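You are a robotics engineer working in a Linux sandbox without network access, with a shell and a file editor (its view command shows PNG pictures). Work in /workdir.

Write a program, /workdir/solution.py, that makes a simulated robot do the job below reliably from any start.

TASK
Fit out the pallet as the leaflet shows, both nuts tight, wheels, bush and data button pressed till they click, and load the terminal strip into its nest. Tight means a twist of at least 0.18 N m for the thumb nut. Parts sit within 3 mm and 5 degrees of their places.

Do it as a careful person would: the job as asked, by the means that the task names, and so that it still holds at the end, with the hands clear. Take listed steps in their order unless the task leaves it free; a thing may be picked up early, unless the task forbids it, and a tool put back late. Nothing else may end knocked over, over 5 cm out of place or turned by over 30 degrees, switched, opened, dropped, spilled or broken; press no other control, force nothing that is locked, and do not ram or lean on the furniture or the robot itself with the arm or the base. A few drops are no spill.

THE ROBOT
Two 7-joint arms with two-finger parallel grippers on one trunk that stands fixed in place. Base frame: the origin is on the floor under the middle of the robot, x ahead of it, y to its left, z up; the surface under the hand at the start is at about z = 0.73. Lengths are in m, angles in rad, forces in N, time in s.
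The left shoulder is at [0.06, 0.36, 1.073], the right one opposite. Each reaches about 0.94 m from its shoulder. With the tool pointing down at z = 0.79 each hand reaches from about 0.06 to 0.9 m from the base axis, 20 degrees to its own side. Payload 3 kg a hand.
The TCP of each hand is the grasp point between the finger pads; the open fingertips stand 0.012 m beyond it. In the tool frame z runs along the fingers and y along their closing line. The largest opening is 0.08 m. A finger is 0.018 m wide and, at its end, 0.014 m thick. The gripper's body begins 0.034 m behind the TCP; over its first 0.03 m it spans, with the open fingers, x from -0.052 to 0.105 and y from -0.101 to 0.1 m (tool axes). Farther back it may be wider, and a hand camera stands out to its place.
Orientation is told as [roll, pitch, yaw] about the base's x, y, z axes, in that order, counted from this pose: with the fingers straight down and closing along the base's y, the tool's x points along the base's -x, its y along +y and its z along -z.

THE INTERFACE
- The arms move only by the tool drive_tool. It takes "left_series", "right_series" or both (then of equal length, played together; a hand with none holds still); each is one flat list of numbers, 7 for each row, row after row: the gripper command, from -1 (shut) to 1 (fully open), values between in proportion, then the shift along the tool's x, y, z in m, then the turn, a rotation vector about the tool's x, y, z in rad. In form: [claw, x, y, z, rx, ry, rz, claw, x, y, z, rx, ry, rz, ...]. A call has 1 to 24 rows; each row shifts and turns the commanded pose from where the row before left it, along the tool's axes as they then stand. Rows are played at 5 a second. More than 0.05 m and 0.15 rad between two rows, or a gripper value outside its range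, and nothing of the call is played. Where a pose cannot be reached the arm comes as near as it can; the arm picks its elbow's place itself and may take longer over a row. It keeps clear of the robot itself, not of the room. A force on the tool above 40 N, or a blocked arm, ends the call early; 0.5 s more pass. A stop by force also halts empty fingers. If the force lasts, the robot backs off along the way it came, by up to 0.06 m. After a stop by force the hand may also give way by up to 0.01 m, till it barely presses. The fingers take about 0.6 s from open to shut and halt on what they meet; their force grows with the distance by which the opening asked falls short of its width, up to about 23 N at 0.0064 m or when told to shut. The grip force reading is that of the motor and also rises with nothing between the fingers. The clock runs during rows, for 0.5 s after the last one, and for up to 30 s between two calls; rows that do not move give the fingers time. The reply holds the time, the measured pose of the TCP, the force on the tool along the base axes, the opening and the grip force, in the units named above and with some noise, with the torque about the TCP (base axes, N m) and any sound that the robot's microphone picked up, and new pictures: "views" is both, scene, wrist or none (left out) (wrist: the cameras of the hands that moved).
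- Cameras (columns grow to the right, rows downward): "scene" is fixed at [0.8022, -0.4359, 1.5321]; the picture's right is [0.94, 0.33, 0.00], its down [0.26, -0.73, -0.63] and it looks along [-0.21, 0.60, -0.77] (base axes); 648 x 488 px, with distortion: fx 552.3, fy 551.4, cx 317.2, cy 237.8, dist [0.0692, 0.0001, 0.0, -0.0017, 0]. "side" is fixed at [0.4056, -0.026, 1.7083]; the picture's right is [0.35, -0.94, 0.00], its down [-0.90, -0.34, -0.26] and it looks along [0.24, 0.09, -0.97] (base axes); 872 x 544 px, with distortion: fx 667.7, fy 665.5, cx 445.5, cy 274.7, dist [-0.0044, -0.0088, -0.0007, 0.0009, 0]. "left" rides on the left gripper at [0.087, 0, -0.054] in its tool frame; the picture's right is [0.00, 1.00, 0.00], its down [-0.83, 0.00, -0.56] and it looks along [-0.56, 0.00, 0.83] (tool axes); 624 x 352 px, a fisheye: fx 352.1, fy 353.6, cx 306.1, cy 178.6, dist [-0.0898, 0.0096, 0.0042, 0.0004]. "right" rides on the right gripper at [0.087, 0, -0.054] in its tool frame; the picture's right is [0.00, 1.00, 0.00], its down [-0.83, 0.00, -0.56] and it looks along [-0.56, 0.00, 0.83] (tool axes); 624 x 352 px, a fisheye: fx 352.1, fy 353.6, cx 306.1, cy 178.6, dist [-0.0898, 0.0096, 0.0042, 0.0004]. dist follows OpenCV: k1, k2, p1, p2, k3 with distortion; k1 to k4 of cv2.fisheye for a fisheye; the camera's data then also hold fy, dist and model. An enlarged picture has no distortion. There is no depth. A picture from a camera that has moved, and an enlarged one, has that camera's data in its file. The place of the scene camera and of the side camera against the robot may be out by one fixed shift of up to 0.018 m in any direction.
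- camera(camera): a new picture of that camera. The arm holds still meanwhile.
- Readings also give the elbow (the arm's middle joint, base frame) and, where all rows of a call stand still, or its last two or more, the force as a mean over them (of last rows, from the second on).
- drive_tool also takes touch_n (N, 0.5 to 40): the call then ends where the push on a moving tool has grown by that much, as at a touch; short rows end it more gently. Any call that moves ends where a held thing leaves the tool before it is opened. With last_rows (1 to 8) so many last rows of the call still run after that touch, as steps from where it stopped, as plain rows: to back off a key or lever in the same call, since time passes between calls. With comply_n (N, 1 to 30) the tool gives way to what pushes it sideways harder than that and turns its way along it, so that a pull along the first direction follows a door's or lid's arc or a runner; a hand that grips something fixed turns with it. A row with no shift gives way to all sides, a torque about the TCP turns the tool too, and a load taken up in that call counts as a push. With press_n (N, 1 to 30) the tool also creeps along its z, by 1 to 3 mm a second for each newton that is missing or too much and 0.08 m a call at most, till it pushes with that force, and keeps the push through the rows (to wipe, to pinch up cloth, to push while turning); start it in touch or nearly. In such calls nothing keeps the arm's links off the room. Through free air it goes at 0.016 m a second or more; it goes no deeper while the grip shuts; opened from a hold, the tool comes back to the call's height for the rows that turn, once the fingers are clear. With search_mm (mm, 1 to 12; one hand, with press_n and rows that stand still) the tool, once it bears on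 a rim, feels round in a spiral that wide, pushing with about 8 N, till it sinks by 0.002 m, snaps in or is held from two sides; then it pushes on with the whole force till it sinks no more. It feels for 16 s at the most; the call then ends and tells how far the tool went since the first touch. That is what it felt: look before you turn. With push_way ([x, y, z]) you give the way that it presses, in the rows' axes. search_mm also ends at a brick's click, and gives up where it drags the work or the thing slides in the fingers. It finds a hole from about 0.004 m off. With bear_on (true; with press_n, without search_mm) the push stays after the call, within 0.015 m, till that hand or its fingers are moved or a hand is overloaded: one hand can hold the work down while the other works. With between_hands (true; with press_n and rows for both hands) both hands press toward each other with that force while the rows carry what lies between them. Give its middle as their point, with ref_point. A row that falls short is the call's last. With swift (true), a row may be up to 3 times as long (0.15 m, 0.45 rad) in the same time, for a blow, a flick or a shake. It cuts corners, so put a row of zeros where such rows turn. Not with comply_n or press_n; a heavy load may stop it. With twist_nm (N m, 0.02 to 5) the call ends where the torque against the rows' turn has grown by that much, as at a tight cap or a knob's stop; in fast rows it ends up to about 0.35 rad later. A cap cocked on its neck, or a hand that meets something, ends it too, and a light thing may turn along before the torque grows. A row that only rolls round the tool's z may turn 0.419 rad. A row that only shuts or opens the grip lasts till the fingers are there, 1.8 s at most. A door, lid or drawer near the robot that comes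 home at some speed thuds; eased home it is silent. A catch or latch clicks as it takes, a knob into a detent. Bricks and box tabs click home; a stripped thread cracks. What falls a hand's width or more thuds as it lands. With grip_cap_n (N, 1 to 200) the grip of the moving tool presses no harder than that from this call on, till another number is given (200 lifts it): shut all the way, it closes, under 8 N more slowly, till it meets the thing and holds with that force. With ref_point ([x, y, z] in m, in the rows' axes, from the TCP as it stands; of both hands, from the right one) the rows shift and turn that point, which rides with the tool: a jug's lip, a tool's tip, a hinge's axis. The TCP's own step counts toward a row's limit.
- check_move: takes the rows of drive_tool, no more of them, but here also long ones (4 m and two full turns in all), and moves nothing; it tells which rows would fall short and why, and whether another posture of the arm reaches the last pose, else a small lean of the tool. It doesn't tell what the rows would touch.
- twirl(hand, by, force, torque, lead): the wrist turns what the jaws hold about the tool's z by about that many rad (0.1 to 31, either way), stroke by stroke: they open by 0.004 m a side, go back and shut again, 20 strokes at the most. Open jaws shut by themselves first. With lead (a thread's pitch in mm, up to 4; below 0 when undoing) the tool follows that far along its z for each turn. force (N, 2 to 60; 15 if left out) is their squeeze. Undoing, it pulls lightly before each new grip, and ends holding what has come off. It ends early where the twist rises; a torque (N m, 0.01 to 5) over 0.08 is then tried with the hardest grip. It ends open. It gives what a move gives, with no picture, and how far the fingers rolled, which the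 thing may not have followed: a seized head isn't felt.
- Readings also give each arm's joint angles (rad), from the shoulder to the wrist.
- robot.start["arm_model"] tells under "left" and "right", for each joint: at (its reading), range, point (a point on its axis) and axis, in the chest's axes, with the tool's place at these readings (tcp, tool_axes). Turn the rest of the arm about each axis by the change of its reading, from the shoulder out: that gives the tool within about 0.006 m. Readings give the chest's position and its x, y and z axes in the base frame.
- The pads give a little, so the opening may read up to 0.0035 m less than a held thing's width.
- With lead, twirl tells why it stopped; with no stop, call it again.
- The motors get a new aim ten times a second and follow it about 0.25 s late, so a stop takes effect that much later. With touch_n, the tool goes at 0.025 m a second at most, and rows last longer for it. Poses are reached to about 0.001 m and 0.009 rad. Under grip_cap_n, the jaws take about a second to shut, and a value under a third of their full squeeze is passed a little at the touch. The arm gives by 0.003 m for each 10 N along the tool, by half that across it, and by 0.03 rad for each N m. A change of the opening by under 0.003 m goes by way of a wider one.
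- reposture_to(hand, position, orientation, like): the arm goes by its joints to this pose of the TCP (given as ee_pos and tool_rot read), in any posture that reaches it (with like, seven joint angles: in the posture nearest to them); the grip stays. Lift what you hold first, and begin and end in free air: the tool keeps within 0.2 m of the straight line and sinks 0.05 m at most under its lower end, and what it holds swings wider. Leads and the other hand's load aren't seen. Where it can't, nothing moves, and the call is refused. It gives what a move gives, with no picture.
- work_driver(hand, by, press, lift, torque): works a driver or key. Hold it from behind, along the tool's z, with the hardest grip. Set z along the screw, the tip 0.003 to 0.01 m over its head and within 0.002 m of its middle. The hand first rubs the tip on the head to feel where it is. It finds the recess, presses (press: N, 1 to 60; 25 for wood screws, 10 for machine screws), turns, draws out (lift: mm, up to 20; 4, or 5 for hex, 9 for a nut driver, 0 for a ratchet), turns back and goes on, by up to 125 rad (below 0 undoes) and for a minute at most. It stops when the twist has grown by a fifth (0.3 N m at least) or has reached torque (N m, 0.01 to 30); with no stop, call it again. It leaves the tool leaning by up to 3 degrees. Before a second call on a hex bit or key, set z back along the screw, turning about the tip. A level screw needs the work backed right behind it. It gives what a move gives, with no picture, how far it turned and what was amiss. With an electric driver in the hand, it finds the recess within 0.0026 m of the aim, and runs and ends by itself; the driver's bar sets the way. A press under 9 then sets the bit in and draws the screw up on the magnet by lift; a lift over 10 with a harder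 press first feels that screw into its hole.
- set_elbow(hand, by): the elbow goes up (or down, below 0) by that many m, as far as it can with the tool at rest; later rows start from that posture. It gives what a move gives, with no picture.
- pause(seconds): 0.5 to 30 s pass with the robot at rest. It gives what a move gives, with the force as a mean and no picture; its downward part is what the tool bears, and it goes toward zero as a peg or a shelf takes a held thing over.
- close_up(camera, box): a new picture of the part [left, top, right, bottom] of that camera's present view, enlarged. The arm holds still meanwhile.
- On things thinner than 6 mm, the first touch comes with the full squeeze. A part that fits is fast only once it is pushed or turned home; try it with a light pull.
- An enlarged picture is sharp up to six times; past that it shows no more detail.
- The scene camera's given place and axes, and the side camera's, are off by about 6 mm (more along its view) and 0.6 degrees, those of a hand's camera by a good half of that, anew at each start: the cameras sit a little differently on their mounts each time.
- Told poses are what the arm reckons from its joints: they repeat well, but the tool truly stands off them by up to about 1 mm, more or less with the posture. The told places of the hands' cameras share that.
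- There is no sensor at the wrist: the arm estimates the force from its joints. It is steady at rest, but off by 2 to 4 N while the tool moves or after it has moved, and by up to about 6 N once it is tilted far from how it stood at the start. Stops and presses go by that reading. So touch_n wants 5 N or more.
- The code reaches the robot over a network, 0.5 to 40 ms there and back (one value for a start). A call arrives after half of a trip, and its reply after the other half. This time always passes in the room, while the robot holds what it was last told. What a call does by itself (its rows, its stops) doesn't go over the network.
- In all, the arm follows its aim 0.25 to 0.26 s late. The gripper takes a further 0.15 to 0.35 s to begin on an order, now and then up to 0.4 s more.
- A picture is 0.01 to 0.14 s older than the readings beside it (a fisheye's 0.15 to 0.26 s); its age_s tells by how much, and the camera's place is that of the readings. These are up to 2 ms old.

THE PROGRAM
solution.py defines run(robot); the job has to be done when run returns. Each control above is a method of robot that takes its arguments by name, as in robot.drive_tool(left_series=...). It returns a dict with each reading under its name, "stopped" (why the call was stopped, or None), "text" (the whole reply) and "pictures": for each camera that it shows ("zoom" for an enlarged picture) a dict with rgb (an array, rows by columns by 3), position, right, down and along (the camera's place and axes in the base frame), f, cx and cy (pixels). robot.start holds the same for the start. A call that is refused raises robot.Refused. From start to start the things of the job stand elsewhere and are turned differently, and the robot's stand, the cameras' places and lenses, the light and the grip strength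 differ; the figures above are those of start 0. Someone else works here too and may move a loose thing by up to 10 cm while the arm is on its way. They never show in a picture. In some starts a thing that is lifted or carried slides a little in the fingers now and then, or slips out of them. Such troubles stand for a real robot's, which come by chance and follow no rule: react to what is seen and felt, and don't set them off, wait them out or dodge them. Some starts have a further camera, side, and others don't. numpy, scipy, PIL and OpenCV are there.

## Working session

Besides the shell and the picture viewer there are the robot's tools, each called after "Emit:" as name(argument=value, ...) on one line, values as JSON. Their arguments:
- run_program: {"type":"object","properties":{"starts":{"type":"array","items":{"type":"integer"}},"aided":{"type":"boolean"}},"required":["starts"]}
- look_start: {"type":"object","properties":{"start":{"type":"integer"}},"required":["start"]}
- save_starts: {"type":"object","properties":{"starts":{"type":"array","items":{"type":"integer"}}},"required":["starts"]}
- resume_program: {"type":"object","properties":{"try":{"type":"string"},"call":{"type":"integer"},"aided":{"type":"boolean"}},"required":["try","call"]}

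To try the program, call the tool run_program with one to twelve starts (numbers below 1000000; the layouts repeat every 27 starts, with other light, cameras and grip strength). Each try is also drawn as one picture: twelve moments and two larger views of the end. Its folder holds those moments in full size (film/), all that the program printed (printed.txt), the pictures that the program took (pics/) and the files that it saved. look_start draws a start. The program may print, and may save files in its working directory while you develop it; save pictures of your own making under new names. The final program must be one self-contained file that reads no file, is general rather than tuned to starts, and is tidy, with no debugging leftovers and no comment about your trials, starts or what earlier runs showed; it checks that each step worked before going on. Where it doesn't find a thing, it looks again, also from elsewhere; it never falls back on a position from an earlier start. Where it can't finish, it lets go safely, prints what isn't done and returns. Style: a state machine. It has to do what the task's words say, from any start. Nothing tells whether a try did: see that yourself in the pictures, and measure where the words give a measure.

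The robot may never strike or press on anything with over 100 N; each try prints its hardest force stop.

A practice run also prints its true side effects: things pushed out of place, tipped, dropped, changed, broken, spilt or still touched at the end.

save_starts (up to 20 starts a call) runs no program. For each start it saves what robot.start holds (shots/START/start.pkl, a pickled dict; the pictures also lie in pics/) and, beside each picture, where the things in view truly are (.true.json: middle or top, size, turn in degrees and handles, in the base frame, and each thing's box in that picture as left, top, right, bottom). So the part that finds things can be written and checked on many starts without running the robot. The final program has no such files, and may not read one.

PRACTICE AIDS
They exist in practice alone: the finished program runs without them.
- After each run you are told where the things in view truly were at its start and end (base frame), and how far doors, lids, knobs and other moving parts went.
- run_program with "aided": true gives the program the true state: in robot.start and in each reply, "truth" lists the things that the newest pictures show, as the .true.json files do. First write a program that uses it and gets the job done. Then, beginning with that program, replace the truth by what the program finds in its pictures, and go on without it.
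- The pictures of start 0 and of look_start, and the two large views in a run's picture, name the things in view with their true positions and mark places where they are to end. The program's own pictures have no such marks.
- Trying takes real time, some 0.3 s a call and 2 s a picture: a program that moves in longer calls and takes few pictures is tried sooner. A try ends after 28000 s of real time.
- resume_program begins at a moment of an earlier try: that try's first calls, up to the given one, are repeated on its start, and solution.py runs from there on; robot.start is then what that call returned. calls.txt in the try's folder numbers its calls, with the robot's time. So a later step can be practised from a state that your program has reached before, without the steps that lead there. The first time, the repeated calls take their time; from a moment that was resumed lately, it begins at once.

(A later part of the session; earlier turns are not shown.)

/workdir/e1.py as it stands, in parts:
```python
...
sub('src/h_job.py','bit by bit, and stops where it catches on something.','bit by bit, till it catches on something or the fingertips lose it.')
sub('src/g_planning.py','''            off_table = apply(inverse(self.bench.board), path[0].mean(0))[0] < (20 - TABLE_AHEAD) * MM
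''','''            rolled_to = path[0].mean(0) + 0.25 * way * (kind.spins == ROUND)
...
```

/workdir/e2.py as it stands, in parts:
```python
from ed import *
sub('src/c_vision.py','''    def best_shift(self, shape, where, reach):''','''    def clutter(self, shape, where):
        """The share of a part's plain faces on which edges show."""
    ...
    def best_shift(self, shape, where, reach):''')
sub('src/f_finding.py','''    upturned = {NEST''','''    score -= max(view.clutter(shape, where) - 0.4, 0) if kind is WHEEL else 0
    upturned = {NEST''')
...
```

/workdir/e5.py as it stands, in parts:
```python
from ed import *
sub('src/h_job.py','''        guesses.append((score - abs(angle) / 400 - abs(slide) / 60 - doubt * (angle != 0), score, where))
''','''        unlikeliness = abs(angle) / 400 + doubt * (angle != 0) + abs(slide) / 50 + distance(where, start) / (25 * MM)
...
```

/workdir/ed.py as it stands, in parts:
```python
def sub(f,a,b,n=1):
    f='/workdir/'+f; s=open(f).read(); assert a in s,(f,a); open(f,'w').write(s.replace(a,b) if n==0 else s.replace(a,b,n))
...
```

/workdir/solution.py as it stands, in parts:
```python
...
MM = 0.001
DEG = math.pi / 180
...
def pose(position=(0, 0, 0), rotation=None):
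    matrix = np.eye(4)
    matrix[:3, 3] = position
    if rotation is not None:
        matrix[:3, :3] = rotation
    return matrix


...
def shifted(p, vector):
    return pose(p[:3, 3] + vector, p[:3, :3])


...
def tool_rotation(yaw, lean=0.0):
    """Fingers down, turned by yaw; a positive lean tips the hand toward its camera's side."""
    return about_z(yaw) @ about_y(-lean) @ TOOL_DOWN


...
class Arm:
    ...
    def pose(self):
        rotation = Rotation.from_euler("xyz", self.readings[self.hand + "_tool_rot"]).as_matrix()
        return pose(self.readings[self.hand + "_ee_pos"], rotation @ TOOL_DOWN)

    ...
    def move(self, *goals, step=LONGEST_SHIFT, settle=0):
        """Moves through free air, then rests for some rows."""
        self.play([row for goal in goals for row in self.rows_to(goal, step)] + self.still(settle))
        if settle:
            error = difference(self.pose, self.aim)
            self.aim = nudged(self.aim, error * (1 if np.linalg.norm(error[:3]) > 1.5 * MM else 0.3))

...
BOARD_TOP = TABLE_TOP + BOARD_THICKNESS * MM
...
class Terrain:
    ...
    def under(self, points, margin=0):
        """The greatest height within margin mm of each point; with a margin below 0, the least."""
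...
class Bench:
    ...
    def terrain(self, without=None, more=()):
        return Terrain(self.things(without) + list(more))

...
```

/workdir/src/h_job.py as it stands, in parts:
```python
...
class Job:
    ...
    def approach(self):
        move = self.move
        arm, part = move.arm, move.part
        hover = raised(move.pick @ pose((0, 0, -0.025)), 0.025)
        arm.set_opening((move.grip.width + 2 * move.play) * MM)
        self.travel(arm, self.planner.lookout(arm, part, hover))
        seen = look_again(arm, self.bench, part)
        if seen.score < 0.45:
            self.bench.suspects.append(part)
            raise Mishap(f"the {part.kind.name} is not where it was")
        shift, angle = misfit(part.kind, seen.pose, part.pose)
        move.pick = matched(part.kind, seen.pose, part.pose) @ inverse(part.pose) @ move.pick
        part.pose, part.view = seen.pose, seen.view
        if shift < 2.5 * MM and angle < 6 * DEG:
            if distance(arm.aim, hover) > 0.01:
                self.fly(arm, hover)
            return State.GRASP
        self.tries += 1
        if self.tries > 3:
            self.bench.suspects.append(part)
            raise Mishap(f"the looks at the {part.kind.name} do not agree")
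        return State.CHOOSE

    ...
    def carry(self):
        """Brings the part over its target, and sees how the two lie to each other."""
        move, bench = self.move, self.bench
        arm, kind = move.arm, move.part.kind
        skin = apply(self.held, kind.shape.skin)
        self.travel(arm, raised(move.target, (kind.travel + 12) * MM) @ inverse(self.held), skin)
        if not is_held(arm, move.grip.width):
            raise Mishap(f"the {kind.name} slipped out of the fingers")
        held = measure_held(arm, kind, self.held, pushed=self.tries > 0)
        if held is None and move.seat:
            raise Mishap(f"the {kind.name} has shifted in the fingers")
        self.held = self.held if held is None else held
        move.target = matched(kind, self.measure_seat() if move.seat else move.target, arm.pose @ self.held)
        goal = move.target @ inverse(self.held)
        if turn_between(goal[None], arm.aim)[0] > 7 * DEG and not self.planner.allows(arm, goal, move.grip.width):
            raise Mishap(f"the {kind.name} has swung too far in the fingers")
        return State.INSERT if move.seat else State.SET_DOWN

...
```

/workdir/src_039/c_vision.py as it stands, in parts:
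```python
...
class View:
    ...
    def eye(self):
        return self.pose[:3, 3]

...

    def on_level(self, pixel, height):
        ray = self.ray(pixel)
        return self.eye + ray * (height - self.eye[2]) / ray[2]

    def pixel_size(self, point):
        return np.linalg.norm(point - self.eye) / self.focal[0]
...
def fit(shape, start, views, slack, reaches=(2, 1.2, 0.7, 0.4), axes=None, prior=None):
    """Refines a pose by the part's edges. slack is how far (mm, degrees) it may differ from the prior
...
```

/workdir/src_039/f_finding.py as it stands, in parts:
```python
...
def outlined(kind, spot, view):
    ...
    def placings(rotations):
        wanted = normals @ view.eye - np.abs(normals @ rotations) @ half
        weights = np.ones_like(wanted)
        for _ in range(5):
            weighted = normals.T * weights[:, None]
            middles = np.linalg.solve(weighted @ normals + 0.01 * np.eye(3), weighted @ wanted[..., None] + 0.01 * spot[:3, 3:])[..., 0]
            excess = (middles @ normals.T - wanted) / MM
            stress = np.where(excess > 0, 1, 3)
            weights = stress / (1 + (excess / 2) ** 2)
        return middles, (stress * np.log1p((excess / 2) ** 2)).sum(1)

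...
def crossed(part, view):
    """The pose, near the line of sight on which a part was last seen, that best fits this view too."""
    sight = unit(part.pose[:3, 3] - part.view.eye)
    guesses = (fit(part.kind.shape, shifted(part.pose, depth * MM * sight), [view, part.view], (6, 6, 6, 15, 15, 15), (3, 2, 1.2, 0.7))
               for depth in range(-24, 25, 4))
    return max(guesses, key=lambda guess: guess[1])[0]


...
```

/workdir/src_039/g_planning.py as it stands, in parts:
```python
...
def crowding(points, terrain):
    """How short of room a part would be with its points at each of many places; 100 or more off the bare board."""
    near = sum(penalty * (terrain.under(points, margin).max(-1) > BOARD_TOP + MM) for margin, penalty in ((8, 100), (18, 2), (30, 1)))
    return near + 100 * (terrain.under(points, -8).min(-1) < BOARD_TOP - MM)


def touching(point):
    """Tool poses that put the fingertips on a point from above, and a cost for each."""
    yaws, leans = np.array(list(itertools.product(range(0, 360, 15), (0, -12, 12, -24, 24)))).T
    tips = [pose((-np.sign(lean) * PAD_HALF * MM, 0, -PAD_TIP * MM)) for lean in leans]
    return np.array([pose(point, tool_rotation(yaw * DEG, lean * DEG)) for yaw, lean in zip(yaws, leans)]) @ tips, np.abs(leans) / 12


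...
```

```bash
cd /workdir && python - <<'EOF'
from ed import sub
sub('src/c_vision.py','''    def on_level(self, pixel, height):
        ray = self.ray(pixel)
        return self.eye + ray * (height - self.eye[2]) / ray[2]

''','')
sub('src/h_job.py','''        move, bench = self.move, self.bench
        arm, kind = move.arm, move.part.kind
        skin =''','''        move = self.move
        arm, kind = move.arm, move.part.kind
        skin =''')
sub('src/f_finding.py','''            middles = np.linalg.solve(weighted @ normals + 0.01 * np.eye(3), weighted @ wanted[..., None] + 0.01 * spot[:3, 3:])[..., 0]
''','''            middles = np.linalg.solve(weighted @ normals + 0.01 * np.eye(3),
                                      weighted @ wanted[..., None] + 0.01 * spot[:3, 3:])[..., 0]
''')
sub('src/f_finding.py','''    guesses = (fit(part.kind.shape, shifted(part.pose, depth * MM * sight), [view, part.view], (6, 6, 6, 15, 15, 15), (3, 2, 1.2, 0.7))
               for depth in range(-24, 25, 4))
''','''    starts = (shifted(part.pose, depth * MM * sight) for depth in range(-24, 25, 4))
    guesses = (fit(part.kind.shape, start, [view, part.view], (6, 6, 6, 15, 15, 15), (3, 2, 1.2, 0.7)) for start in starts)
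''')
sub('src/g_planning.py','''    near = sum(penalty * (terrain.under(points, margin).max(-1) > BOARD_TOP + MM) for margin, penalty in ((8, 100), (18, 2), (30, 1)))
''','''    near = sum(penalty * (terrain.under(points, margin).max(-1) > BOARD_TOP + MM)
               for margin, penalty in ((8, 100), (18, 2), (30, 1)))
''')
sub('src/g_planning.py','''    return np.array([pose(point, tool_rotation(yaw * DEG, lean * DEG)) for yaw, lean in zip(yaws, leans)]) @ tips, np.abs(leans) / 12
''','''    poses = np.array([pose(point, tool_rotation(yaw * DEG, lean * DEG)) for yaw, lean in zip(yaws, leans)])
    return poses @ tips, np.abs(leans) / 12
''')
EOF
python mk.py && (OMP_NUM_THREADS=1 timeout 550 python mock.py 0.1 5 14 2>&1 | grep -v "^The .* \(is in\|clicked home\|is tight\)"); python mk.py final; awk 'length>130{print FILENAME":"FNR": "length}' solution.py; grep -n "on_level" solution.py; tail -5 solution.py; rm -rf src_043; cp -r src src_043; cp solution.py final_043.py
```

```text
APPROACH: the dowel is not where it was
CARRY: the left arm was a held thing left
CARRY: the nest has shifted in the fingers
CARRY: the left arm was a held thing left
CARRY: the thumb nut has shifted in the fingers
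APPROACH: the wheel is not where it was
CARRY: the right arm was a held thing left
CARRY: the right arm was a held thing left
CARRY: the left arm was a held thing left
CARRY: the bush has shifted in the fingers
The pallet is fitted out.
5 sim 1038s calls 602 swivels 11/29 elbow gap 84 lim 0.33 q6 0.13 cpu 20s
CARRY: the left arm was a held thing left
CARRY: the left arm was a held thing left
CARRY: the left arm was a held thing left
CARRY: the right arm was a held thing left
The pallet is fitted out.
14 sim 608s calls 357 swivels 5/14 elbow gap 25 lim 0.33 q6 0.18 cpu 9s
solution.py:1372: 131
solution.py:1648: 131
solution.py:1790: 132
        return State.END


def run(robot):
    Job(robot).run()
```

Emit:
run_program(starts=[603,604,605,606,607,608,609,610,611,612,613,614])

```text
start 603: the program ran to its end; ended at 712 s after 450 calls; force stops 0; side effects: none; picture: runs/043_start603/film.png
truly, at the start (base frame, m): steel dowel middle [0.68, 0.245, 0.758], turned -90.0 degrees; steel dowel middle [0.745, 0.245, 0.758], turned -90.0 degrees; nest block middle [0.885, 0.383, 0.747], turned -1.0 degrees; sensor flag middle [0.75, -0.03, 0.757], turned -90.0 degrees; terminal strip middle [0.625, 0.097, 0.748], turned -178.0 degrees; corner wheel middle [0.694, 0.427, 0.742], turned -8.0 degrees; corner wheel middle [0.623, 0.185, 0.746], turned 162.0 degrees; corner wheel middle [0.763, 0.495, 0.736], turned -142.0 degrees; corner wheel middle [0.617, 0.476, 0.736], turned -88.0 degrees; thumb nut middle [0.635, -0.178, 0.747], turned 29.0 degrees; thumb nut middle [0.828, -0.064, 0.747], turned -4.0 degrees; index bush middle [0.704, -0.235, 0.74], turned -27.0 degrees; data button middle [0.669, -0.023, 0.75], turned -107.0 degrees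; blue hose plug middle [0.732, -0.324, 0.747], turned -112.0 degrees; pallet kit board middle [0.75, 0.11, 0.741], turned -90.0 degrees; pallet plate middle [0.79, 0.11, 0.763], turned -90.0 degrees
truly, at the end (base frame, m): steel dowel middle [0.789, 0.08, 0.766], turned -91.0 degrees; steel dowel middle [0.789, 0.14, 0.766], turned -91.0 degrees; nest block middle [0.77, 0.11, 0.766], turned -90.0 degrees; sensor flag middle [0.72, 0.135, 0.765], turned -90.0 degrees; terminal strip middle [0.764, 0.11, 0.776], turned 90.0 degrees; corner wheel middle [0.824, 0.041, 0.766], turned -117.0 degrees; corner wheel middle [0.716, 0.179, 0.766], turned 162.0 degrees; corner wheel middle [0.716, 0.041, 0.766], turned -143.0 degrees; corner wheel middle [0.824, 0.179, 0.766], turned -118.0 degrees; thumb nut middle [0.77, 0.172, 0.781], turned -7.0 degrees; thumb nut middle [0.77, 0.048, 0.781], turned -24.0 degrees; index bush middle [0.721, 0.084, 0.76], turned -28.0 degrees; data button middle [0.819, 0.11, 0.759], turned -77.0 degrees; blue hose plug middle [0.732, -0.324, 0.747], turned -112.0 degrees
The dowel is in.
The dowel is in.
CARRY: the left arm was stopped in row 7 (left hand): the held thing left the tool; the commanded pose is now the measured one
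The nest is in.
The thumb nut is in.
The thumb nut is tight.
The thumb nut is in.
The thumb nut is tight.
The wheel clicked home.
The wheel clicked home.
The wheel clicked home.
The wheel clicked home.
The data button clicked home.
The bush clicked home.
The flag is in.
The terminal strip is in.
The pallet is fitted out.

start 604: the program ran to its end; ended at 703 s after 448 calls; force stops 0; side effects: none; picture: runs/043_start604/film.png
truly, at the start (base frame, m): steel dowel middle [0.63, 0.145, 0.758], turned -90.0 degrees; steel dowel middle [0.695, 0.145, 0.758], turned -90.0 degrees; nest block middle [0.8, 0.285, 0.748], turned 175.0 degrees; sensor flag middle [0.7, -0.13, 0.757], turned -90.0 degrees; terminal strip middle [0.674, -0.333, 0.738], turned -175.0 degrees; corner wheel middle [0.653, 0.232, 0.746], turned -173.0 degrees; corner wheel middle [0.641, 0.182, 0.746], turned -117.0 degrees; corner wheel middle [0.58, 0.239, 0.746], turned 115.0 degrees; corner wheel middle [0.6, 0.055, 0.746], turned 118.0 degrees; thumb nut middle [0.586, -0.256, 0.747], turned -127.0 degrees; thumb nut middle [0.797, -0.156, 0.747], turned -91.0 degrees; index bush middle [0.59, -0.026, 0.75], turned -77.0 degrees; data button middle [0.772, -0.322, 0.74], turned 180.0 degrees; pallet kit board middle [0.7, 0.01, 0.741], turned -90.0 degrees; pallet plate middle [0.74, 0.01, 0.763], turned -90.0 degrees; blue hose plug middle [0.682, -0.424, 0.747], turned -112.0 degrees
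truly, at the end (base frame, m): steel dowel middle [0.758, -0.021, 0.766], turned -80.0 degrees; steel dowel middle [0.758, 0.039, 0.766], turned -88.0 degrees; nest block middle [0.74, 0.01, 0.766], turned -90.0 degrees; sensor flag middle [0.69, 0.034, 0.765], turned -90.0 degrees; terminal strip middle [0.733, 0.01, 0.776], turned -91.0 degrees; corner wheel middle [0.794, 0.078, 0.766], turned 172.0 degrees; corner wheel middle [0.686, 0.079, 0.766], turned -133.0 degrees; corner wheel middle [0.685, -0.059, 0.766], turned 114.0 degrees; corner wheel middle [0.793, -0.06, 0.766], turned 132.0 degrees; thumb nut middle [0.74, 0.071, 0.781], turned 118.0 degrees; thumb nut middle [0.739, -0.053, 0.781], turned -111.0 degrees; index bush middle [0.69, -0.016, 0.76], turned -93.0 degrees; data button middle [0.788, 0.009, 0.759], turned 179.0 degrees; blue hose plug middle [0.682, -0.424, 0.747], turned -112.0 degrees; red hose plug middle [0.727, -0.424, 0.747], turned -112.0 degrees
The dowel is in.
The dowel is in.
The nest is in.
APPROACH: the thumb nut is not where it was
The thumb nut is in.
The thumb nut is tight.
The thumb nut is in.
The thumb nut is tight.
The wheel clicked home.
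The wheel clicked home.
The wheel clicked home.
The wheel clicked home.
The data button clicked home.
The bush clicked home.
The flag is in.
The terminal strip is in.
The pallet is fitted out.

start 605: the program ran to its end; ended at 584 s after 384 calls; force stops 0; side effects: none; picture: runs/043_start605/film.png
truly, at the start (base frame, m): steel dowel middle [0.63, 0.145, 0.758], turned -90.0 degrees; steel dowel middle [0.695, 0.145, 0.758], turned -90.0 degrees; nest block middle [0.78, 0.215, 0.748], turned -90.0 degrees; sensor flag middle [0.7, -0.13, 0.757], turned -90.0 degrees; terminal strip middle [0.626, -0.214, 0.748], turned -99.0 degrees; corner wheel middle [0.689, 0.229, 0.746], turned 129.0 degrees; corner wheel middle [0.806, 0.377, 0.736], turned -161.0 degrees; corner wheel middle [0.695, 0.28, 0.746], turned -90.0 degrees; corner wheel middle [0.695, 0.364, 0.736], turned 18.0 degrees; thumb nut middle [0.635, -0.337, 0.738], turned 144.0 degrees; thumb nut middle [0.559, -0.053, 0.739], turned -23.0 degrees; index bush middle [0.614, 0.064, 0.75], turned -64.0 degrees; data button middle [0.761, -0.195, 0.75], turned 54.0 degrees; blue hose plug middle [0.682, -0.424, 0.747], turned -112.0 degrees; pallet kit board middle [0.7, 0.01, 0.741], turned -90.0 degrees; pallet plate middle [0.74, 0.01, 0.763], turned -90.0 degrees
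truly, at the end (base frame, m): steel dowel middle [0.758, -0.019, 0.766], turned -84.0 degrees; steel dowel middle [0.758, 0.041, 0.766], turned -101.0 degrees; nest block middle [0.739, 0.011, 0.766], turned -90.0 degrees; sensor flag middle [0.69, 0.034, 0.765], turned -90.0 degrees; terminal strip middle [0.732, 0.011, 0.776], turned -90.0 degrees; corner wheel middle [0.686, -0.059, 0.766], turned 135.0 degrees; corner wheel middle [0.794, -0.059, 0.766], turned -177.0 degrees; corner wheel middle [0.794, 0.079, 0.766], turned -90.0 degrees; corner wheel middle [0.686, 0.079, 0.766], turned 18.0 degrees; thumb nut middle [0.74, -0.052, 0.781], turned 117.0 degrees; thumb nut middle [0.74, 0.072, 0.781], turned -66.0 degrees; index bush middle [0.691, -0.016, 0.76], turned -65.0 degrees; data button middle [0.789, 0.01, 0.759], turned 56.0 degrees; blue hose plug middle [0.682, -0.424, 0.747], turned -112.0 degrees; red hose plug middle [0.727, -0.424, 0.747], turned -112.0 degrees
The dowel is in.
The dowel is in.
The nest is in.
The thumb nut is in.
The thumb nut is tight.
The thumb nut is in.
The thumb nut is tight.
The wheel clicked home.
The wheel clicked home.
The wheel clicked home.
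The wheel clicked home.
The data button clicked home.
The bush clicked home.
The flag is in.
The terminal strip is in.
The pallet is fitted out.

start 606: the program ran to its end; ended at 607 s after 392 calls; force stops 0; side effects: none; picture: runs/043_start606/film.png
truly, at the start (base frame, m): steel dowel middle [0.63, 0.145, 0.758], turned -90.0 degrees; steel dowel middle [0.695, 0.145, 0.758], turned -90.0 degrees; nest block middle [0.78, 0.215, 0.748], turned -90.0 degrees; sensor flag middle [0.7, -0.13, 0.757], turned -90.0 degrees; terminal strip middle [0.81, -0.251, 0.748], turned -9.0 degrees; corner wheel middle [0.573, 0.27, 0.746], turned 171.0 degrees; corner wheel middle [0.646, 0.048, 0.746], turned 163.0 degrees; corner wheel middle [0.673, 0.404, 0.736], turned -2.0 degrees; corner wheel middle [0.733, 0.389, 0.736], turned -135.0 degrees; thumb nut middle [0.555, -0.19, 0.738], turned 97.0 degrees; thumb nut middle [0.561, -0.132, 0.741], turned -100.0 degrees; index bush middle [0.625, -0.267, 0.75], turned -16.0 degrees; data button middle [0.766, -0.141, 0.75], turned -9.0 degrees; pallet plate middle [0.74, 0.01, 0.763], turned -90.0 degrees; blue hose plug middle [0.682, -0.424, 0.747], turned -112.0 degrees; pallet kit board middle [0.7, 0.01, 0.741], turned -90.0 degrees
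truly, at the end (base frame, m): steel dowel middle [0.759, -0.02, 0.766], turned -90.0 degrees; steel dowel middle [0.759, 0.04, 0.766], turned -88.0 degrees; nest block middle [0.741, 0.011, 0.766], turned -90.0 degrees; sensor flag middle [0.69, 0.034, 0.765], turned -90.0 degrees; terminal strip middle [0.733, 0.011, 0.776], turned 90.0 degrees; corner wheel middle [0.686, -0.059, 0.766], turned 172.0 degrees; corner wheel middle [0.794, -0.059, 0.766], turned 162.0 degrees; corner wheel middle [0.686, 0.079, 0.766], turned -2.0 degrees; corner wheel middle [0.794, 0.079, 0.766], turned -136.0 degrees; thumb nut middle [0.74, -0.052, 0.781], turned 71.0 degrees; thumb nut middle [0.74, 0.072, 0.781], turned -89.0 degrees; index bush middle [0.691, -0.016, 0.76], turned -15.0 degrees; data button middle [0.789, 0.01, 0.759], turned -39.0 degrees; blue hose plug middle [0.682, -0.424, 0.747], turned -112.0 degrees; red hose plug middle [0.727, -0.424, 0.747], turned -112.0 degrees
The dowel is in.
The dowel is in.
The nest is in.
The thumb nut is in.
The thumb nut is tight.
The thumb nut is in.
The thumb nut is tight.
The wheel clicked home.
The wheel clicked home.
The wheel clicked home.
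The wheel clicked home.
The data button clicked home.
The bush clicked home.
The flag is in.
The terminal strip is in.
The pallet is fitted out.

start 607: the program ran to its end; ended at 614 s after 398 calls; force stops 0; side effects: none; picture: runs/043_start607/film.png
truly, at the start (base frame, m): steel dowel middle [0.63, 0.195, 0.758], turned -90.0 degrees; steel dowel middle [0.695, 0.195, 0.758], turned -90.0 degrees; nest block middle [0.799, 0.374, 0.748], turned 71.0 degrees; sensor flag middle [0.7, -0.08, 0.757], turned -90.0 degrees; terminal strip middle [0.827, -0.195, 0.748], turned 174.0 degrees; corner wheel middle [0.624, 0.248, 0.746], turned -142.0 degrees; corner wheel middle [0.576, 0.025, 0.746], turned -29.0 degrees; corner wheel middle [0.693, 0.237, 0.746], turned 116.0 degrees; corner wheel middle [0.637, 0.149, 0.746], turned 130.0 degrees; thumb nut middle [0.663, -0.229, 0.747], turned -120.0 degrees; thumb nut middle [0.561, -0.046, 0.739], turned 179.0 degrees; index bush middle [0.782, -0.268, 0.74], turned 47.0 degrees; data button middle [0.547, -0.147, 0.74], turned -20.0 degrees; blue hose plug middle [0.682, -0.374, 0.747], turned -112.0 degrees; red hose plug middle [0.727, -0.374, 0.747], turned -112.0 degrees; pallet kit board middle [0.7, 0.06, 0.741], turned -90.0 degrees
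truly, at the end (base frame, m): steel dowel middle [0.759, 0.09, 0.766], turned -103.0 degrees; steel dowel middle [0.758, 0.03, 0.766], turned -82.0 degrees; nest block middle [0.74, 0.061, 0.766], turned -90.0 degrees; sensor flag middle [0.69, 0.085, 0.765], turned -90.0 degrees; terminal strip middle [0.733, 0.061, 0.776], turned -90.0 degrees; corner wheel middle [0.686, 0.129, 0.766], turned -143.0 degrees; corner wheel middle [0.794, 0.129, 0.766], turned -30.0 degrees; corner wheel middle [0.793, -0.009, 0.766], turned 131.0 degrees; corner wheel middle [0.685, -0.009, 0.766], turned 145.0 degrees; thumb nut middle [0.74, -0.002, 0.781], turned -156.0 degrees; thumb nut middle [0.74, 0.122, 0.781], turned 135.0 degrees; index bush middle [0.691, 0.034, 0.76], turned 31.0 degrees; data button middle [0.789, 0.06, 0.759], turned 24.0 degrees; blue hose plug middle [0.682, -0.374, 0.747], turned -112.0 degrees; red hose plug middle [0.727, -0.374, 0.747], turned -112.0 degrees
The dowel is in.
The dowel is in.
The nest is in.
The thumb nut is in.
The thumb nut is tight.
The thumb nut is in.
The thumb nut is tight.
The wheel clicked home.
The wheel clicked home.
The wheel clicked home.
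The wheel clicked home.
The data button clicked home.
The bush clicked home.
The flag is in.
The terminal strip is in.
The pallet is fitted out.

start 608: the program ran to its end; ended at 599 s after 386 calls; force stops 0; side effects: none; picture: runs/043_start608/film.png
truly, at the start (base frame, m): steel dowel middle [0.63, 0.145, 0.758], turned -90.0 degrees; steel dowel middle [0.695, 0.145, 0.758], turned -90.0 degrees; nest block middle [0.78, 0.215, 0.748], turned -90.0 degrees; sensor flag middle [0.7, -0.13, 0.757], turned -90.0 degrees; terminal strip middle [0.573, 0.034, 0.748], turned 61.0 degrees; corner wheel middle [0.653, 0.391, 0.736], turned 58.0 degrees; corner wheel middle [0.585, 0.162, 0.746], turned 70.0 degrees; corner wheel middle [0.7, 0.312, 0.746], turned 149.0 degrees; corner wheel middle [0.69, 0.181, 0.746], turned -90.0 degrees; thumb nut middle [0.617, -0.278, 0.747], turned 78.0 degrees; thumb nut middle [0.691, -0.221, 0.747], turned -164.0 degrees; index bush middle [0.841, -0.236, 0.74], turned 61.0 degrees; data button middle [0.594, -0.129, 0.75], turned -169.0 degrees; blue hose plug middle [0.682, -0.424, 0.747], turned -112.0 degrees; red hose plug middle [0.727, -0.424, 0.747], turned -112.0 degrees; pallet kit board middle [0.7, 0.01, 0.741], turned -90.0 degrees
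truly, at the end (base frame, m): steel dowel middle [0.758, -0.02, 0.766], turned -91.0 degrees; steel dowel middle [0.758, 0.04, 0.766], turned -106.0 degrees; nest block middle [0.74, 0.011, 0.766], turned -90.0 degrees; sensor flag middle [0.689, 0.034, 0.765], turned -91.0 degrees; terminal strip middle [0.733, 0.011, 0.776], turned 90.0 degrees; corner wheel middle [0.685, -0.059, 0.766], turned 58.0 degrees; corner wheel middle [0.793, -0.059, 0.766], turned 69.0 degrees; corner wheel middle [0.686, 0.079, 0.766], turned 149.0 degrees; corner wheel middle [0.794, 0.079, 0.766], turned -60.0 degrees; thumb nut middle [0.739, -0.052, 0.781], turned 50.0 degrees; thumb nut middle [0.74, 0.072, 0.781], turned 137.0 degrees; index bush middle [0.69, -0.016, 0.76], turned 36.0 degrees; data button middle [0.788, 0.01, 0.759], turned -154.0 degrees; blue hose plug middle [0.682, -0.424, 0.747], turned -112.0 degrees; red hose plug middle [0.727, -0.424, 0.747], turned -112.0 degrees
The dowel is in.
The dowel is in.
The nest is in.
The thumb nut is in.
The thumb nut is tight.
The thumb nut is in.
The thumb nut is tight.
The wheel clicked home.
The wheel clicked home.
The wheel clicked home.
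The wheel clicked home.
The data button clicked home.
The bush clicked home.
The flag is in.
The terminal strip is in.
The pallet is fitted out.

start 609: the program ran to its end; ended at 771 s after 518 calls; force stops 0; side effects: none; picture: runs/043_start609/film.png
truly, at the start (base frame, m): steel dowel middle [0.68, 0.195, 0.758], turned -90.0 degrees; steel dowel middle [0.745, 0.195, 0.758], turned -90.0 degrees; nest block middle [0.83, 0.265, 0.748], turned -90.0 degrees; sensor flag middle [0.75, -0.08, 0.757], turned -90.0 degrees; terminal strip middle [0.825, -0.095, 0.748], turned 122.0 degrees; corner wheel middle [0.65, 0.343, 0.746], turned -24.0 degrees; corner wheel middle [0.727, 0.321, 0.746], turned -171.0 degrees; corner wheel middle [0.597, 0.334, 0.736], turned -88.0 degrees; corner wheel middle [0.632, 0.213, 0.746], turned -133.0 degrees; thumb nut middle [0.627, 0.098, 0.747], turned 89.0 degrees; thumb nut middle [0.602, -0.163, 0.738], turned 151.0 degrees; index bush middle [0.799, -0.226, 0.75], turned -93.0 degrees; data button middle [0.683, -0.227, 0.75], turned 80.0 degrees; pallet kit board middle [0.75, 0.06, 0.741], turned -90.0 degrees; pallet plate middle [0.79, 0.06, 0.763], turned -90.0 degrees; blue hose plug middle [0.732, -0.374, 0.747], turned -112.0 degrees
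truly, at the end (base frame, m): steel dowel middle [0.766, 0.028, 0.766], turned -92.0 degrees; steel dowel middle [0.767, 0.088, 0.766], turned -90.0 degrees; nest block middle [0.748, 0.058, 0.766], turned -91.0 degrees; sensor flag middle [0.698, 0.083, 0.765], turned -91.0 degrees; terminal strip middle [0.741, 0.059, 0.776], turned 89.0 degrees; corner wheel middle [0.693, -0.01, 0.766], turned -24.0 degrees; corner wheel middle [0.801, -0.011, 0.766], turned -172.0 degrees; corner wheel middle [0.695, 0.128, 0.766], turned -89.0 degrees; corner wheel middle [0.803, 0.127, 0.766], turned -134.0 degrees; thumb nut middle [0.749, 0.121, 0.781], turned 58.0 degrees; thumb nut middle [0.747, -0.003, 0.781], turned 116.0 degrees; index bush middle [0.699, 0.033, 0.76], turned -121.0 degrees; data button middle [0.797, 0.058, 0.759], turned 123.0 degrees; blue hose plug middle [0.732, -0.374, 0.747], turned -112.0 degrees
The dowel is in.
The dowel is in.
The nest is in.
The thumb nut is in.
The thumb nut is tight.
The thumb nut is in.
The thumb nut is tight.
The wheel clicked home.
The wheel clicked home.
The wheel clicked home.
The wheel clicked home.
The data button clicked home.
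The bush clicked home.
CARRY: the right arm was stopped in row 9 (right hand): the held thing left the tool; the commanded pose is now the measured one
The flag is in.
CARRY: the left arm was stopped in row 7 (left hand): the held thing left the tool; the commanded pose is now the measured one
The terminal strip is in.
The pallet is fitted out.

start 610: the program ran to its end; ended at 785 s after 504 calls; force stops 0; side effects: none; picture: runs/043_start610/film.png
truly, at the start (base frame, m): steel dowel middle [0.68, 0.195, 0.758], turned -90.0 degrees; steel dowel middle [0.745, 0.195, 0.758], turned -90.0 degrees; nest block middle [0.83, 0.265, 0.748], turned -90.0 degrees; sensor flag middle [0.75, -0.08, 0.757], turned -90.0 degrees; terminal strip middle [0.724, -0.28, 0.738], turned -2.0 degrees; corner wheel middle [0.613, 0.262, 0.742], turned -52.0 degrees; corner wheel middle [0.731, 0.405, 0.736], turned 65.0 degrees; corner wheel middle [0.604, 0.339, 0.736], turned -31.0 degrees; corner wheel middle [0.683, 0.473, 0.736], turned 169.0 degrees; thumb nut middle [0.64, -0.089, 0.747], turned 101.0 degrees; thumb nut middle [0.612, 0.108, 0.742], turned 56.0 degrees; index bush middle [0.873, -0.219, 0.75], turned 126.0 degrees; data button middle [0.594, -0.192, 0.74], turned -85.0 degrees; blue hose plug middle [0.732, -0.374, 0.747], turned -112.0 degrees; red hose plug middle [0.777, -0.374, 0.747], turned -112.0 degrees; pallet kit board middle [0.75, 0.06, 0.741], turned -90.0 degrees
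truly, at the end (base frame, m): steel dowel middle [0.768, 0.03, 0.766], turned -110.0 degrees; steel dowel middle [0.768, 0.09, 0.766], turned -92.0 degrees; nest block middle [0.749, 0.06, 0.766], turned -91.0 degrees; sensor flag middle [0.699, 0.085, 0.765], turned -89.0 degrees; terminal strip middle [0.742, 0.06, 0.776], turned 90.0 degrees; corner wheel middle [0.695, -0.009, 0.766], turned -16.0 degrees; corner wheel middle [0.803, -0.009, 0.766], turned -10.0 degrees; corner wheel middle [0.695, 0.129, 0.766], turned -16.0 degrees; corner wheel middle [0.803, 0.129, 0.766], turned 169.0 degrees; thumb nut middle [0.749, 0.122, 0.781], turned 67.0 degrees; thumb nut middle [0.749, -0.002, 0.781], turned -63.0 degrees; index bush middle [0.7, 0.034, 0.76], turned 103.0 degrees; data button middle [0.798, 0.06, 0.759], turned -56.0 degrees; blue hose plug middle [0.732, -0.374, 0.747], turned -112.0 degrees
The dowel is in.
The dowel is in.
APPROACH: the nest is not where it was
The nest is in.
The thumb nut is in.
The thumb nut is tight.
The thumb nut is in.
The thumb nut is tight.
The wheel clicked home.
The wheel clicked home.
The wheel clicked home.
The wheel clicked home.
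The data button clicked home.
The bush clicked home.
The flag is in.
The terminal strip is in.
The pallet is fitted out.

start 611: the program ran to its end; ended at 651 s after 424 calls; force stops 0; side effects: none; picture: runs/043_start611/film.png
truly, at the start (base frame, m): steel dowel middle [0.63, 0.145, 0.758], turned -90.0 degrees; steel dowel middle [0.695, 0.145, 0.758], turned -90.0 degrees; nest block middle [0.608, 0.015, 0.748], turned -74.0 degrees; sensor flag middle [0.7, -0.13, 0.757], turned -90.0 degrees; terminal strip middle [0.579, -0.288, 0.748], turned -173.0 degrees; corner wheel middle [0.884, 0.335, 0.736], turned -126.0 degrees; corner wheel middle [0.733, 0.409, 0.736], turned 169.0 degrees; corner wheel middle [0.799, 0.202, 0.746], turned -12.0 degrees; corner wheel middle [0.668, 0.384, 0.736], turned 162.0 degrees; thumb nut middle [0.572, -0.14, 0.747], turned 164.0 degrees; thumb nut middle [0.572, -0.205, 0.747], turned -149.0 degrees; index bush middle [0.73, -0.181, 0.75], turned -100.0 degrees; data button middle [0.783, -0.177, 0.75], turned -109.0 degrees; pallet plate middle [0.74, 0.01, 0.763], turned -90.0 degrees; pallet kit board middle [0.7, 0.01, 0.741], turned -90.0 degrees; blue hose plug middle [0.682, -0.424, 0.747], turned -112.0 degrees
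truly, at the end (base frame, m): steel dowel middle [0.758, -0.021, 0.766], turned -78.0 degrees; steel dowel middle [0.758, 0.039, 0.766], turned -89.0 degrees; nest block middle [0.74, 0.009, 0.766], turned -91.0 degrees; sensor flag middle [0.69, 0.034, 0.765], turned -90.0 degrees; terminal strip middle [0.733, 0.009, 0.776], turned -90.0 degrees; corner wheel middle [0.793, -0.06, 0.766], turned -105.0 degrees; corner wheel middle [0.686, 0.079, 0.766], turned 169.0 degrees; corner wheel middle [0.685, -0.059, 0.766], turned -13.0 degrees; corner wheel middle [0.794, 0.078, 0.766], turned 162.0 degrees; thumb nut middle [0.74, 0.072, 0.781], turned 132.0 degrees; thumb nut middle [0.739, -0.052, 0.781], turned 177.0 degrees; index bush middle [0.69, -0.016, 0.76], turned -115.0 degrees; data button middle [0.788, 0.009, 0.759], turned -124.0 degrees; blue hose plug middle [0.682, -0.424, 0.747], turned -112.0 degrees; red hose plug middle [0.727, -0.424, 0.747], turned -112.0 degrees
The dowel is in.
The dowel is in.
The nest is in.
The thumb nut is in.
The thumb nut is tight.
The thumb nut is in.
The thumb nut is tight.
The wheel clicked home.
The wheel clicked home.
The wheel clicked home.
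GRASP: the fingers missed the wheel
The wheel clicked home.
The data button clicked home.
The bush clicked home.
The flag is in.
The terminal strip is in.
The pallet is fitted out.

start 612: the program ran to its end; ended at 655 s after 424 calls; force stops 0; side effects: none; picture: runs/043_start612/film.png
truly, at the start (base frame, m): steel dowel middle [0.68, 0.145, 0.758], turned -90.0 degrees; steel dowel middle [0.745, 0.145, 0.758], turned -90.0 degrees; nest block middle [0.85, 0.316, 0.748], turned 7.0 degrees; sensor flag middle [0.75, -0.13, 0.757], turned -90.0 degrees; terminal strip middle [0.763, -0.336, 0.738], turned -173.0 degrees; corner wheel middle [0.621, 0.145, 0.746], turned 110.0 degrees; corner wheel middle [0.728, 0.374, 0.736], turned 142.0 degrees; corner wheel middle [0.672, 0.109, 0.746], turned -119.0 degrees; corner wheel middle [0.63, 0.205, 0.746], turned -103.0 degrees; thumb nut middle [0.787, -0.279, 0.747], turned -71.0 degrees; thumb nut middle [0.708, -0.226, 0.747], turned -99.0 degrees; index bush middle [0.676, -0.053, 0.75], turned 116.0 degrees; data button middle [0.651, 0.053, 0.75], turned -142.0 degrees; blue hose plug middle [0.732, -0.424, 0.747], turned -112.0 degrees; red hose plug middle [0.777, -0.424, 0.747], turned -112.0 degrees
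truly, at the end (base frame, m): steel dowel middle [0.776, -0.022, 0.766], turned -97.0 degrees; steel dowel middle [0.777, 0.039, 0.766], turned -101.0 degrees; nest block middle [0.758, 0.009, 0.766], turned -91.0 degrees; sensor flag middle [0.708, 0.034, 0.765], turned -91.0 degrees; terminal strip middle [0.752, 0.009, 0.776], turned -91.0 degrees; corner wheel middle [0.811, -0.061, 0.766], turned 109.0 degrees; corner wheel middle [0.703, -0.06, 0.766], turned 142.0 degrees; corner wheel middle [0.705, 0.078, 0.766], turned -91.0 degrees; corner wheel middle [0.813, 0.077, 0.766], turned -104.0 degrees; thumb nut middle [0.759, 0.071, 0.781], turned -74.0 degrees; thumb nut middle [0.757, -0.053, 0.781], turned -132.0 degrees; index bush middle [0.709, -0.017, 0.76], turned 99.0 degrees; data button middle [0.807, 0.008, 0.759], turned -172.0 degrees; blue hose plug middle [0.732, -0.424, 0.747], turned -112.0 degrees
The dowel is in.
The dowel is in.
The nest is in.
The thumb nut is in.
The thumb nut is tight.
The thumb nut is in.
The thumb nut is tight.
The wheel clicked home.
The wheel clicked home.
The wheel clicked home.
The wheel clicked home.
The data button clicked home.
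The bush clicked home.
The flag is in.
The terminal strip is in.
The pallet is fitted out.

start 613: the program ran to its end; ended at 524 s after 351 calls; force stops 0; side effects: none; picture: runs/043_start613/film.png
truly, at the start (base frame, m): steel dowel middle [0.63, 0.295, 0.758], turned -90.0 degrees; steel dowel middle [0.695, 0.295, 0.758], turned -90.0 degrees; nest block middle [0.807, 0.451, 0.748], turned 4.0 degrees; sensor flag middle [0.7, 0.02, 0.757], turned -90.0 degrees; terminal strip middle [0.58, 0.013, 0.748], turned 89.0 degrees; corner wheel middle [0.652, 0.456, 0.746], turned 76.0 degrees; corner wheel middle [0.583, 0.18, 0.746], turned -175.0 degrees; corner wheel middle [0.732, 0.343, 0.746], turned 112.0 degrees; corner wheel middle [0.617, 0.122, 0.746], turned 91.0 degrees; thumb nut middle [0.676, -0.107, 0.747], turned -178.0 degrees; thumb nut middle [0.611, 0.232, 0.747], turned -18.0 degrees; index bush middle [0.584, -0.057, 0.75], turned 27.0 degrees; data button middle [0.731, 0.002, 0.75], turned 155.0 degrees; blue hose plug middle [0.682, -0.274, 0.747], turned -112.0 degrees; red hose plug middle [0.727, -0.274, 0.747], turned -112.0 degrees; pallet kit board middle [0.7, 0.16, 0.741], turned -90.0 degrees
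truly, at the end (base frame, m): steel dowel middle [0.758, 0.191, 0.766], turned -95.0 degrees; steel dowel middle [0.758, 0.131, 0.766], turned -90.0 degrees; nest block middle [0.74, 0.161, 0.766], turned -91.0 degrees; sensor flag middle [0.689, 0.185, 0.765], turned -90.0 degrees; terminal strip middle [0.733, 0.161, 0.776], turned 90.0 degrees; corner wheel middle [0.685, 0.092, 0.766], turned 76.0 degrees; corner wheel middle [0.686, 0.23, 0.766], turned 170.0 degrees; corner wheel middle [0.794, 0.229, 0.766], turned 110.0 degrees; corner wheel middle [0.793, 0.091, 0.766], turned 90.0 degrees; thumb nut middle [0.74, 0.223, 0.781], turned 152.0 degrees; thumb nut middle [0.739, 0.099, 0.781], turned -48.0 degrees; index bush middle [0.69, 0.135, 0.76], turned 71.0 degrees; data button middle [0.789, 0.16, 0.759], turned -176.0 degrees; blue hose plug middle [0.682, -0.274, 0.747], turned -112.0 degrees; red hose plug middle [0.727, -0.274, 0.747], turned -112.0 degrees
The dowel is in.
The dowel is in.
The nest is in.
The thumb nut is in.
The thumb nut is tight.
The thumb nut is in.
The thumb nut is tight.
The wheel clicked home.
The wheel clicked home.
The wheel clicked home.
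The wheel clicked home.
The data button clicked home.
The bush clicked home.
The flag is in.
The terminal strip is in.
The pallet is fitted out.

start 614: the program ran to its end; ended at 881 s after 564 calls; force stops 0; side effects: none; picture: runs/043_start614/film.png
truly, at the start (base frame, m): steel dowel middle [0.68, 0.145, 0.758], turned -90.0 degrees; steel dowel middle [0.745, 0.145, 0.758], turned -90.0 degrees; nest block middle [0.83, 0.215, 0.748], turned -90.0 degrees; sensor flag middle [0.75, -0.13, 0.757], turned -90.0 degrees; terminal strip middle [0.781, -0.308, 0.747], turned -41.0 degrees; corner wheel middle [0.903, 0.364, 0.736], turned -173.0 degrees; corner wheel middle [0.657, 0.098, 0.746], turned 170.0 degrees; corner wheel middle [0.632, 0.183, 0.746], turned 66.0 degrees; corner wheel middle [0.684, 0.044, 0.746], turned -169.0 degrees; thumb nut middle [0.594, 0.074, 0.738], turned 58.0 degrees; thumb nut middle [0.769, -0.181, 0.747], turned 47.0 degrees; index bush middle [0.673, -0.349, 0.739], turned 152.0 degrees; data button middle [0.602, -0.227, 0.74], turned 151.0 degrees; pallet kit board middle [0.75, 0.01, 0.741], turned -90.0 degrees; pallet plate middle [0.79, 0.01, 0.763], turned -90.0 degrees; blue hose plug middle [0.732, -0.424, 0.747], turned -112.0 degrees
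truly, at the end (base frame, m): steel dowel middle [0.778, -0.02, 0.766], turned -96.0 degrees; steel dowel middle [0.778, 0.041, 0.766], turned -96.0 degrees; nest block middle [0.76, 0.01, 0.766], turned -91.0 degrees; sensor flag middle [0.71, 0.035, 0.765], turned -90.0 degrees; terminal strip middle [0.753, 0.01, 0.776], turned 89.0 degrees; corner wheel middle [0.814, 0.079, 0.766], turned -167.0 degrees; corner wheel middle [0.706, 0.08, 0.766], turned 166.0 degrees; corner wheel middle [0.705, -0.058, 0.766], turned 67.0 degrees; corner wheel middle [0.813, -0.059, 0.766], turned -171.0 degrees; thumb nut middle [0.76, 0.073, 0.781], turned 34.0 degrees; thumb nut middle [0.759, -0.051, 0.781], turned 21.0 degrees; index bush middle [0.711, -0.015, 0.76], turned 148.0 degrees; data button middle [0.809, 0.01, 0.759], turned -173.0 degrees; blue hose plug middle [0.732, -0.424, 0.747], turned -112.0 degrees
The dowel is in.
The dowel is in.
The nest is in.
The thumb nut is in.
The thumb nut is tight.
The thumb nut is in.
The thumb nut is tight.
The wheel clicked home.
The wheel clicked home.
The wheel clicked home.
The wheel clicked home.
CARRY: the data button has swung too far in the fingers
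CARRY: the data button has swung too far in the fingers
The data button clicked home.
CHECK: the data button does not show in its seat
INSPECT: the pallet is not where it was
The bush clicked home.
The flag is in.
The terminal strip is in.
The pallet is fitted out.
```

```bash
cd /workdir && cmp solution.py final_043.py && cmp solution.py runs/043_start614/solution.py && echo "solution.py is the final build that was run" && cat runs/043_start614/printed.txt && ls runs/043_start614 runs/043_start614/film && ls runs/043_start614/pics | wc -l && cat pp.py
```

```text
solution.py is the final build that was run
The dowel is in.
The dowel is in.
The nest is in.
The thumb nut is in.
The thumb nut is tight.
The thumb nut is in.
The thumb nut is tight.
The wheel clicked home.
The wheel clicked home.
The wheel clicked home.
The wheel clicked home.
CARRY: the data button has swung too far in the fingers
CARRY: the data button has swung too far in the fingers
The data button clicked home.
CHECK: the data button does not show in its seat
INSPECT: the pallet is not where it was
The bush clicked home.
The flag is in.
The terminal strip is in.
The pallet is fitted out.
runs/043_start614:
calls.txt
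film
film.png
pics
printed.txt
solution.py

runs/043_start614/film:
00_0s.png
01_36s.png
02_70s.png
03_103s.png
04_147s.png
05_208s.png
06_291s.png
07_406s.png
08_555s.png
09_662s.png
10_774s.png
11_881s.png
242
"""pp.py RUN START p1 p2 ... : sheet of the program's pictures by log number"""
import sys,glob,cv2,numpy as np,dev
fs=[f for f in sorted(glob.glob(f'/workdir/runs/{sys.argv[1]}_start{sys.argv[2]}/pics/*.png'),key=lambda f:int(f.split('/')[-1].split('_')[0])) if '/000_' not in f]
ims=[]
for p in sys.argv[3:]:
    im=cv2.imread(fs[int(p)-1])[:,:,::-1]; s=400/im.shape[0]
    im=cv2.convertScaleAbs(cv2.resize(im,None,fx=s,fy=s,interpolation=cv2.INTER_AREA),alpha=1.3)[:, :520].copy()
    cv2.putText(im,p,(5,20),0,0.7,(255,255,0),2); ims.append(im)
dev.sheet(ims,'/workdir/v/m.png',min(4,len(ims)))
```

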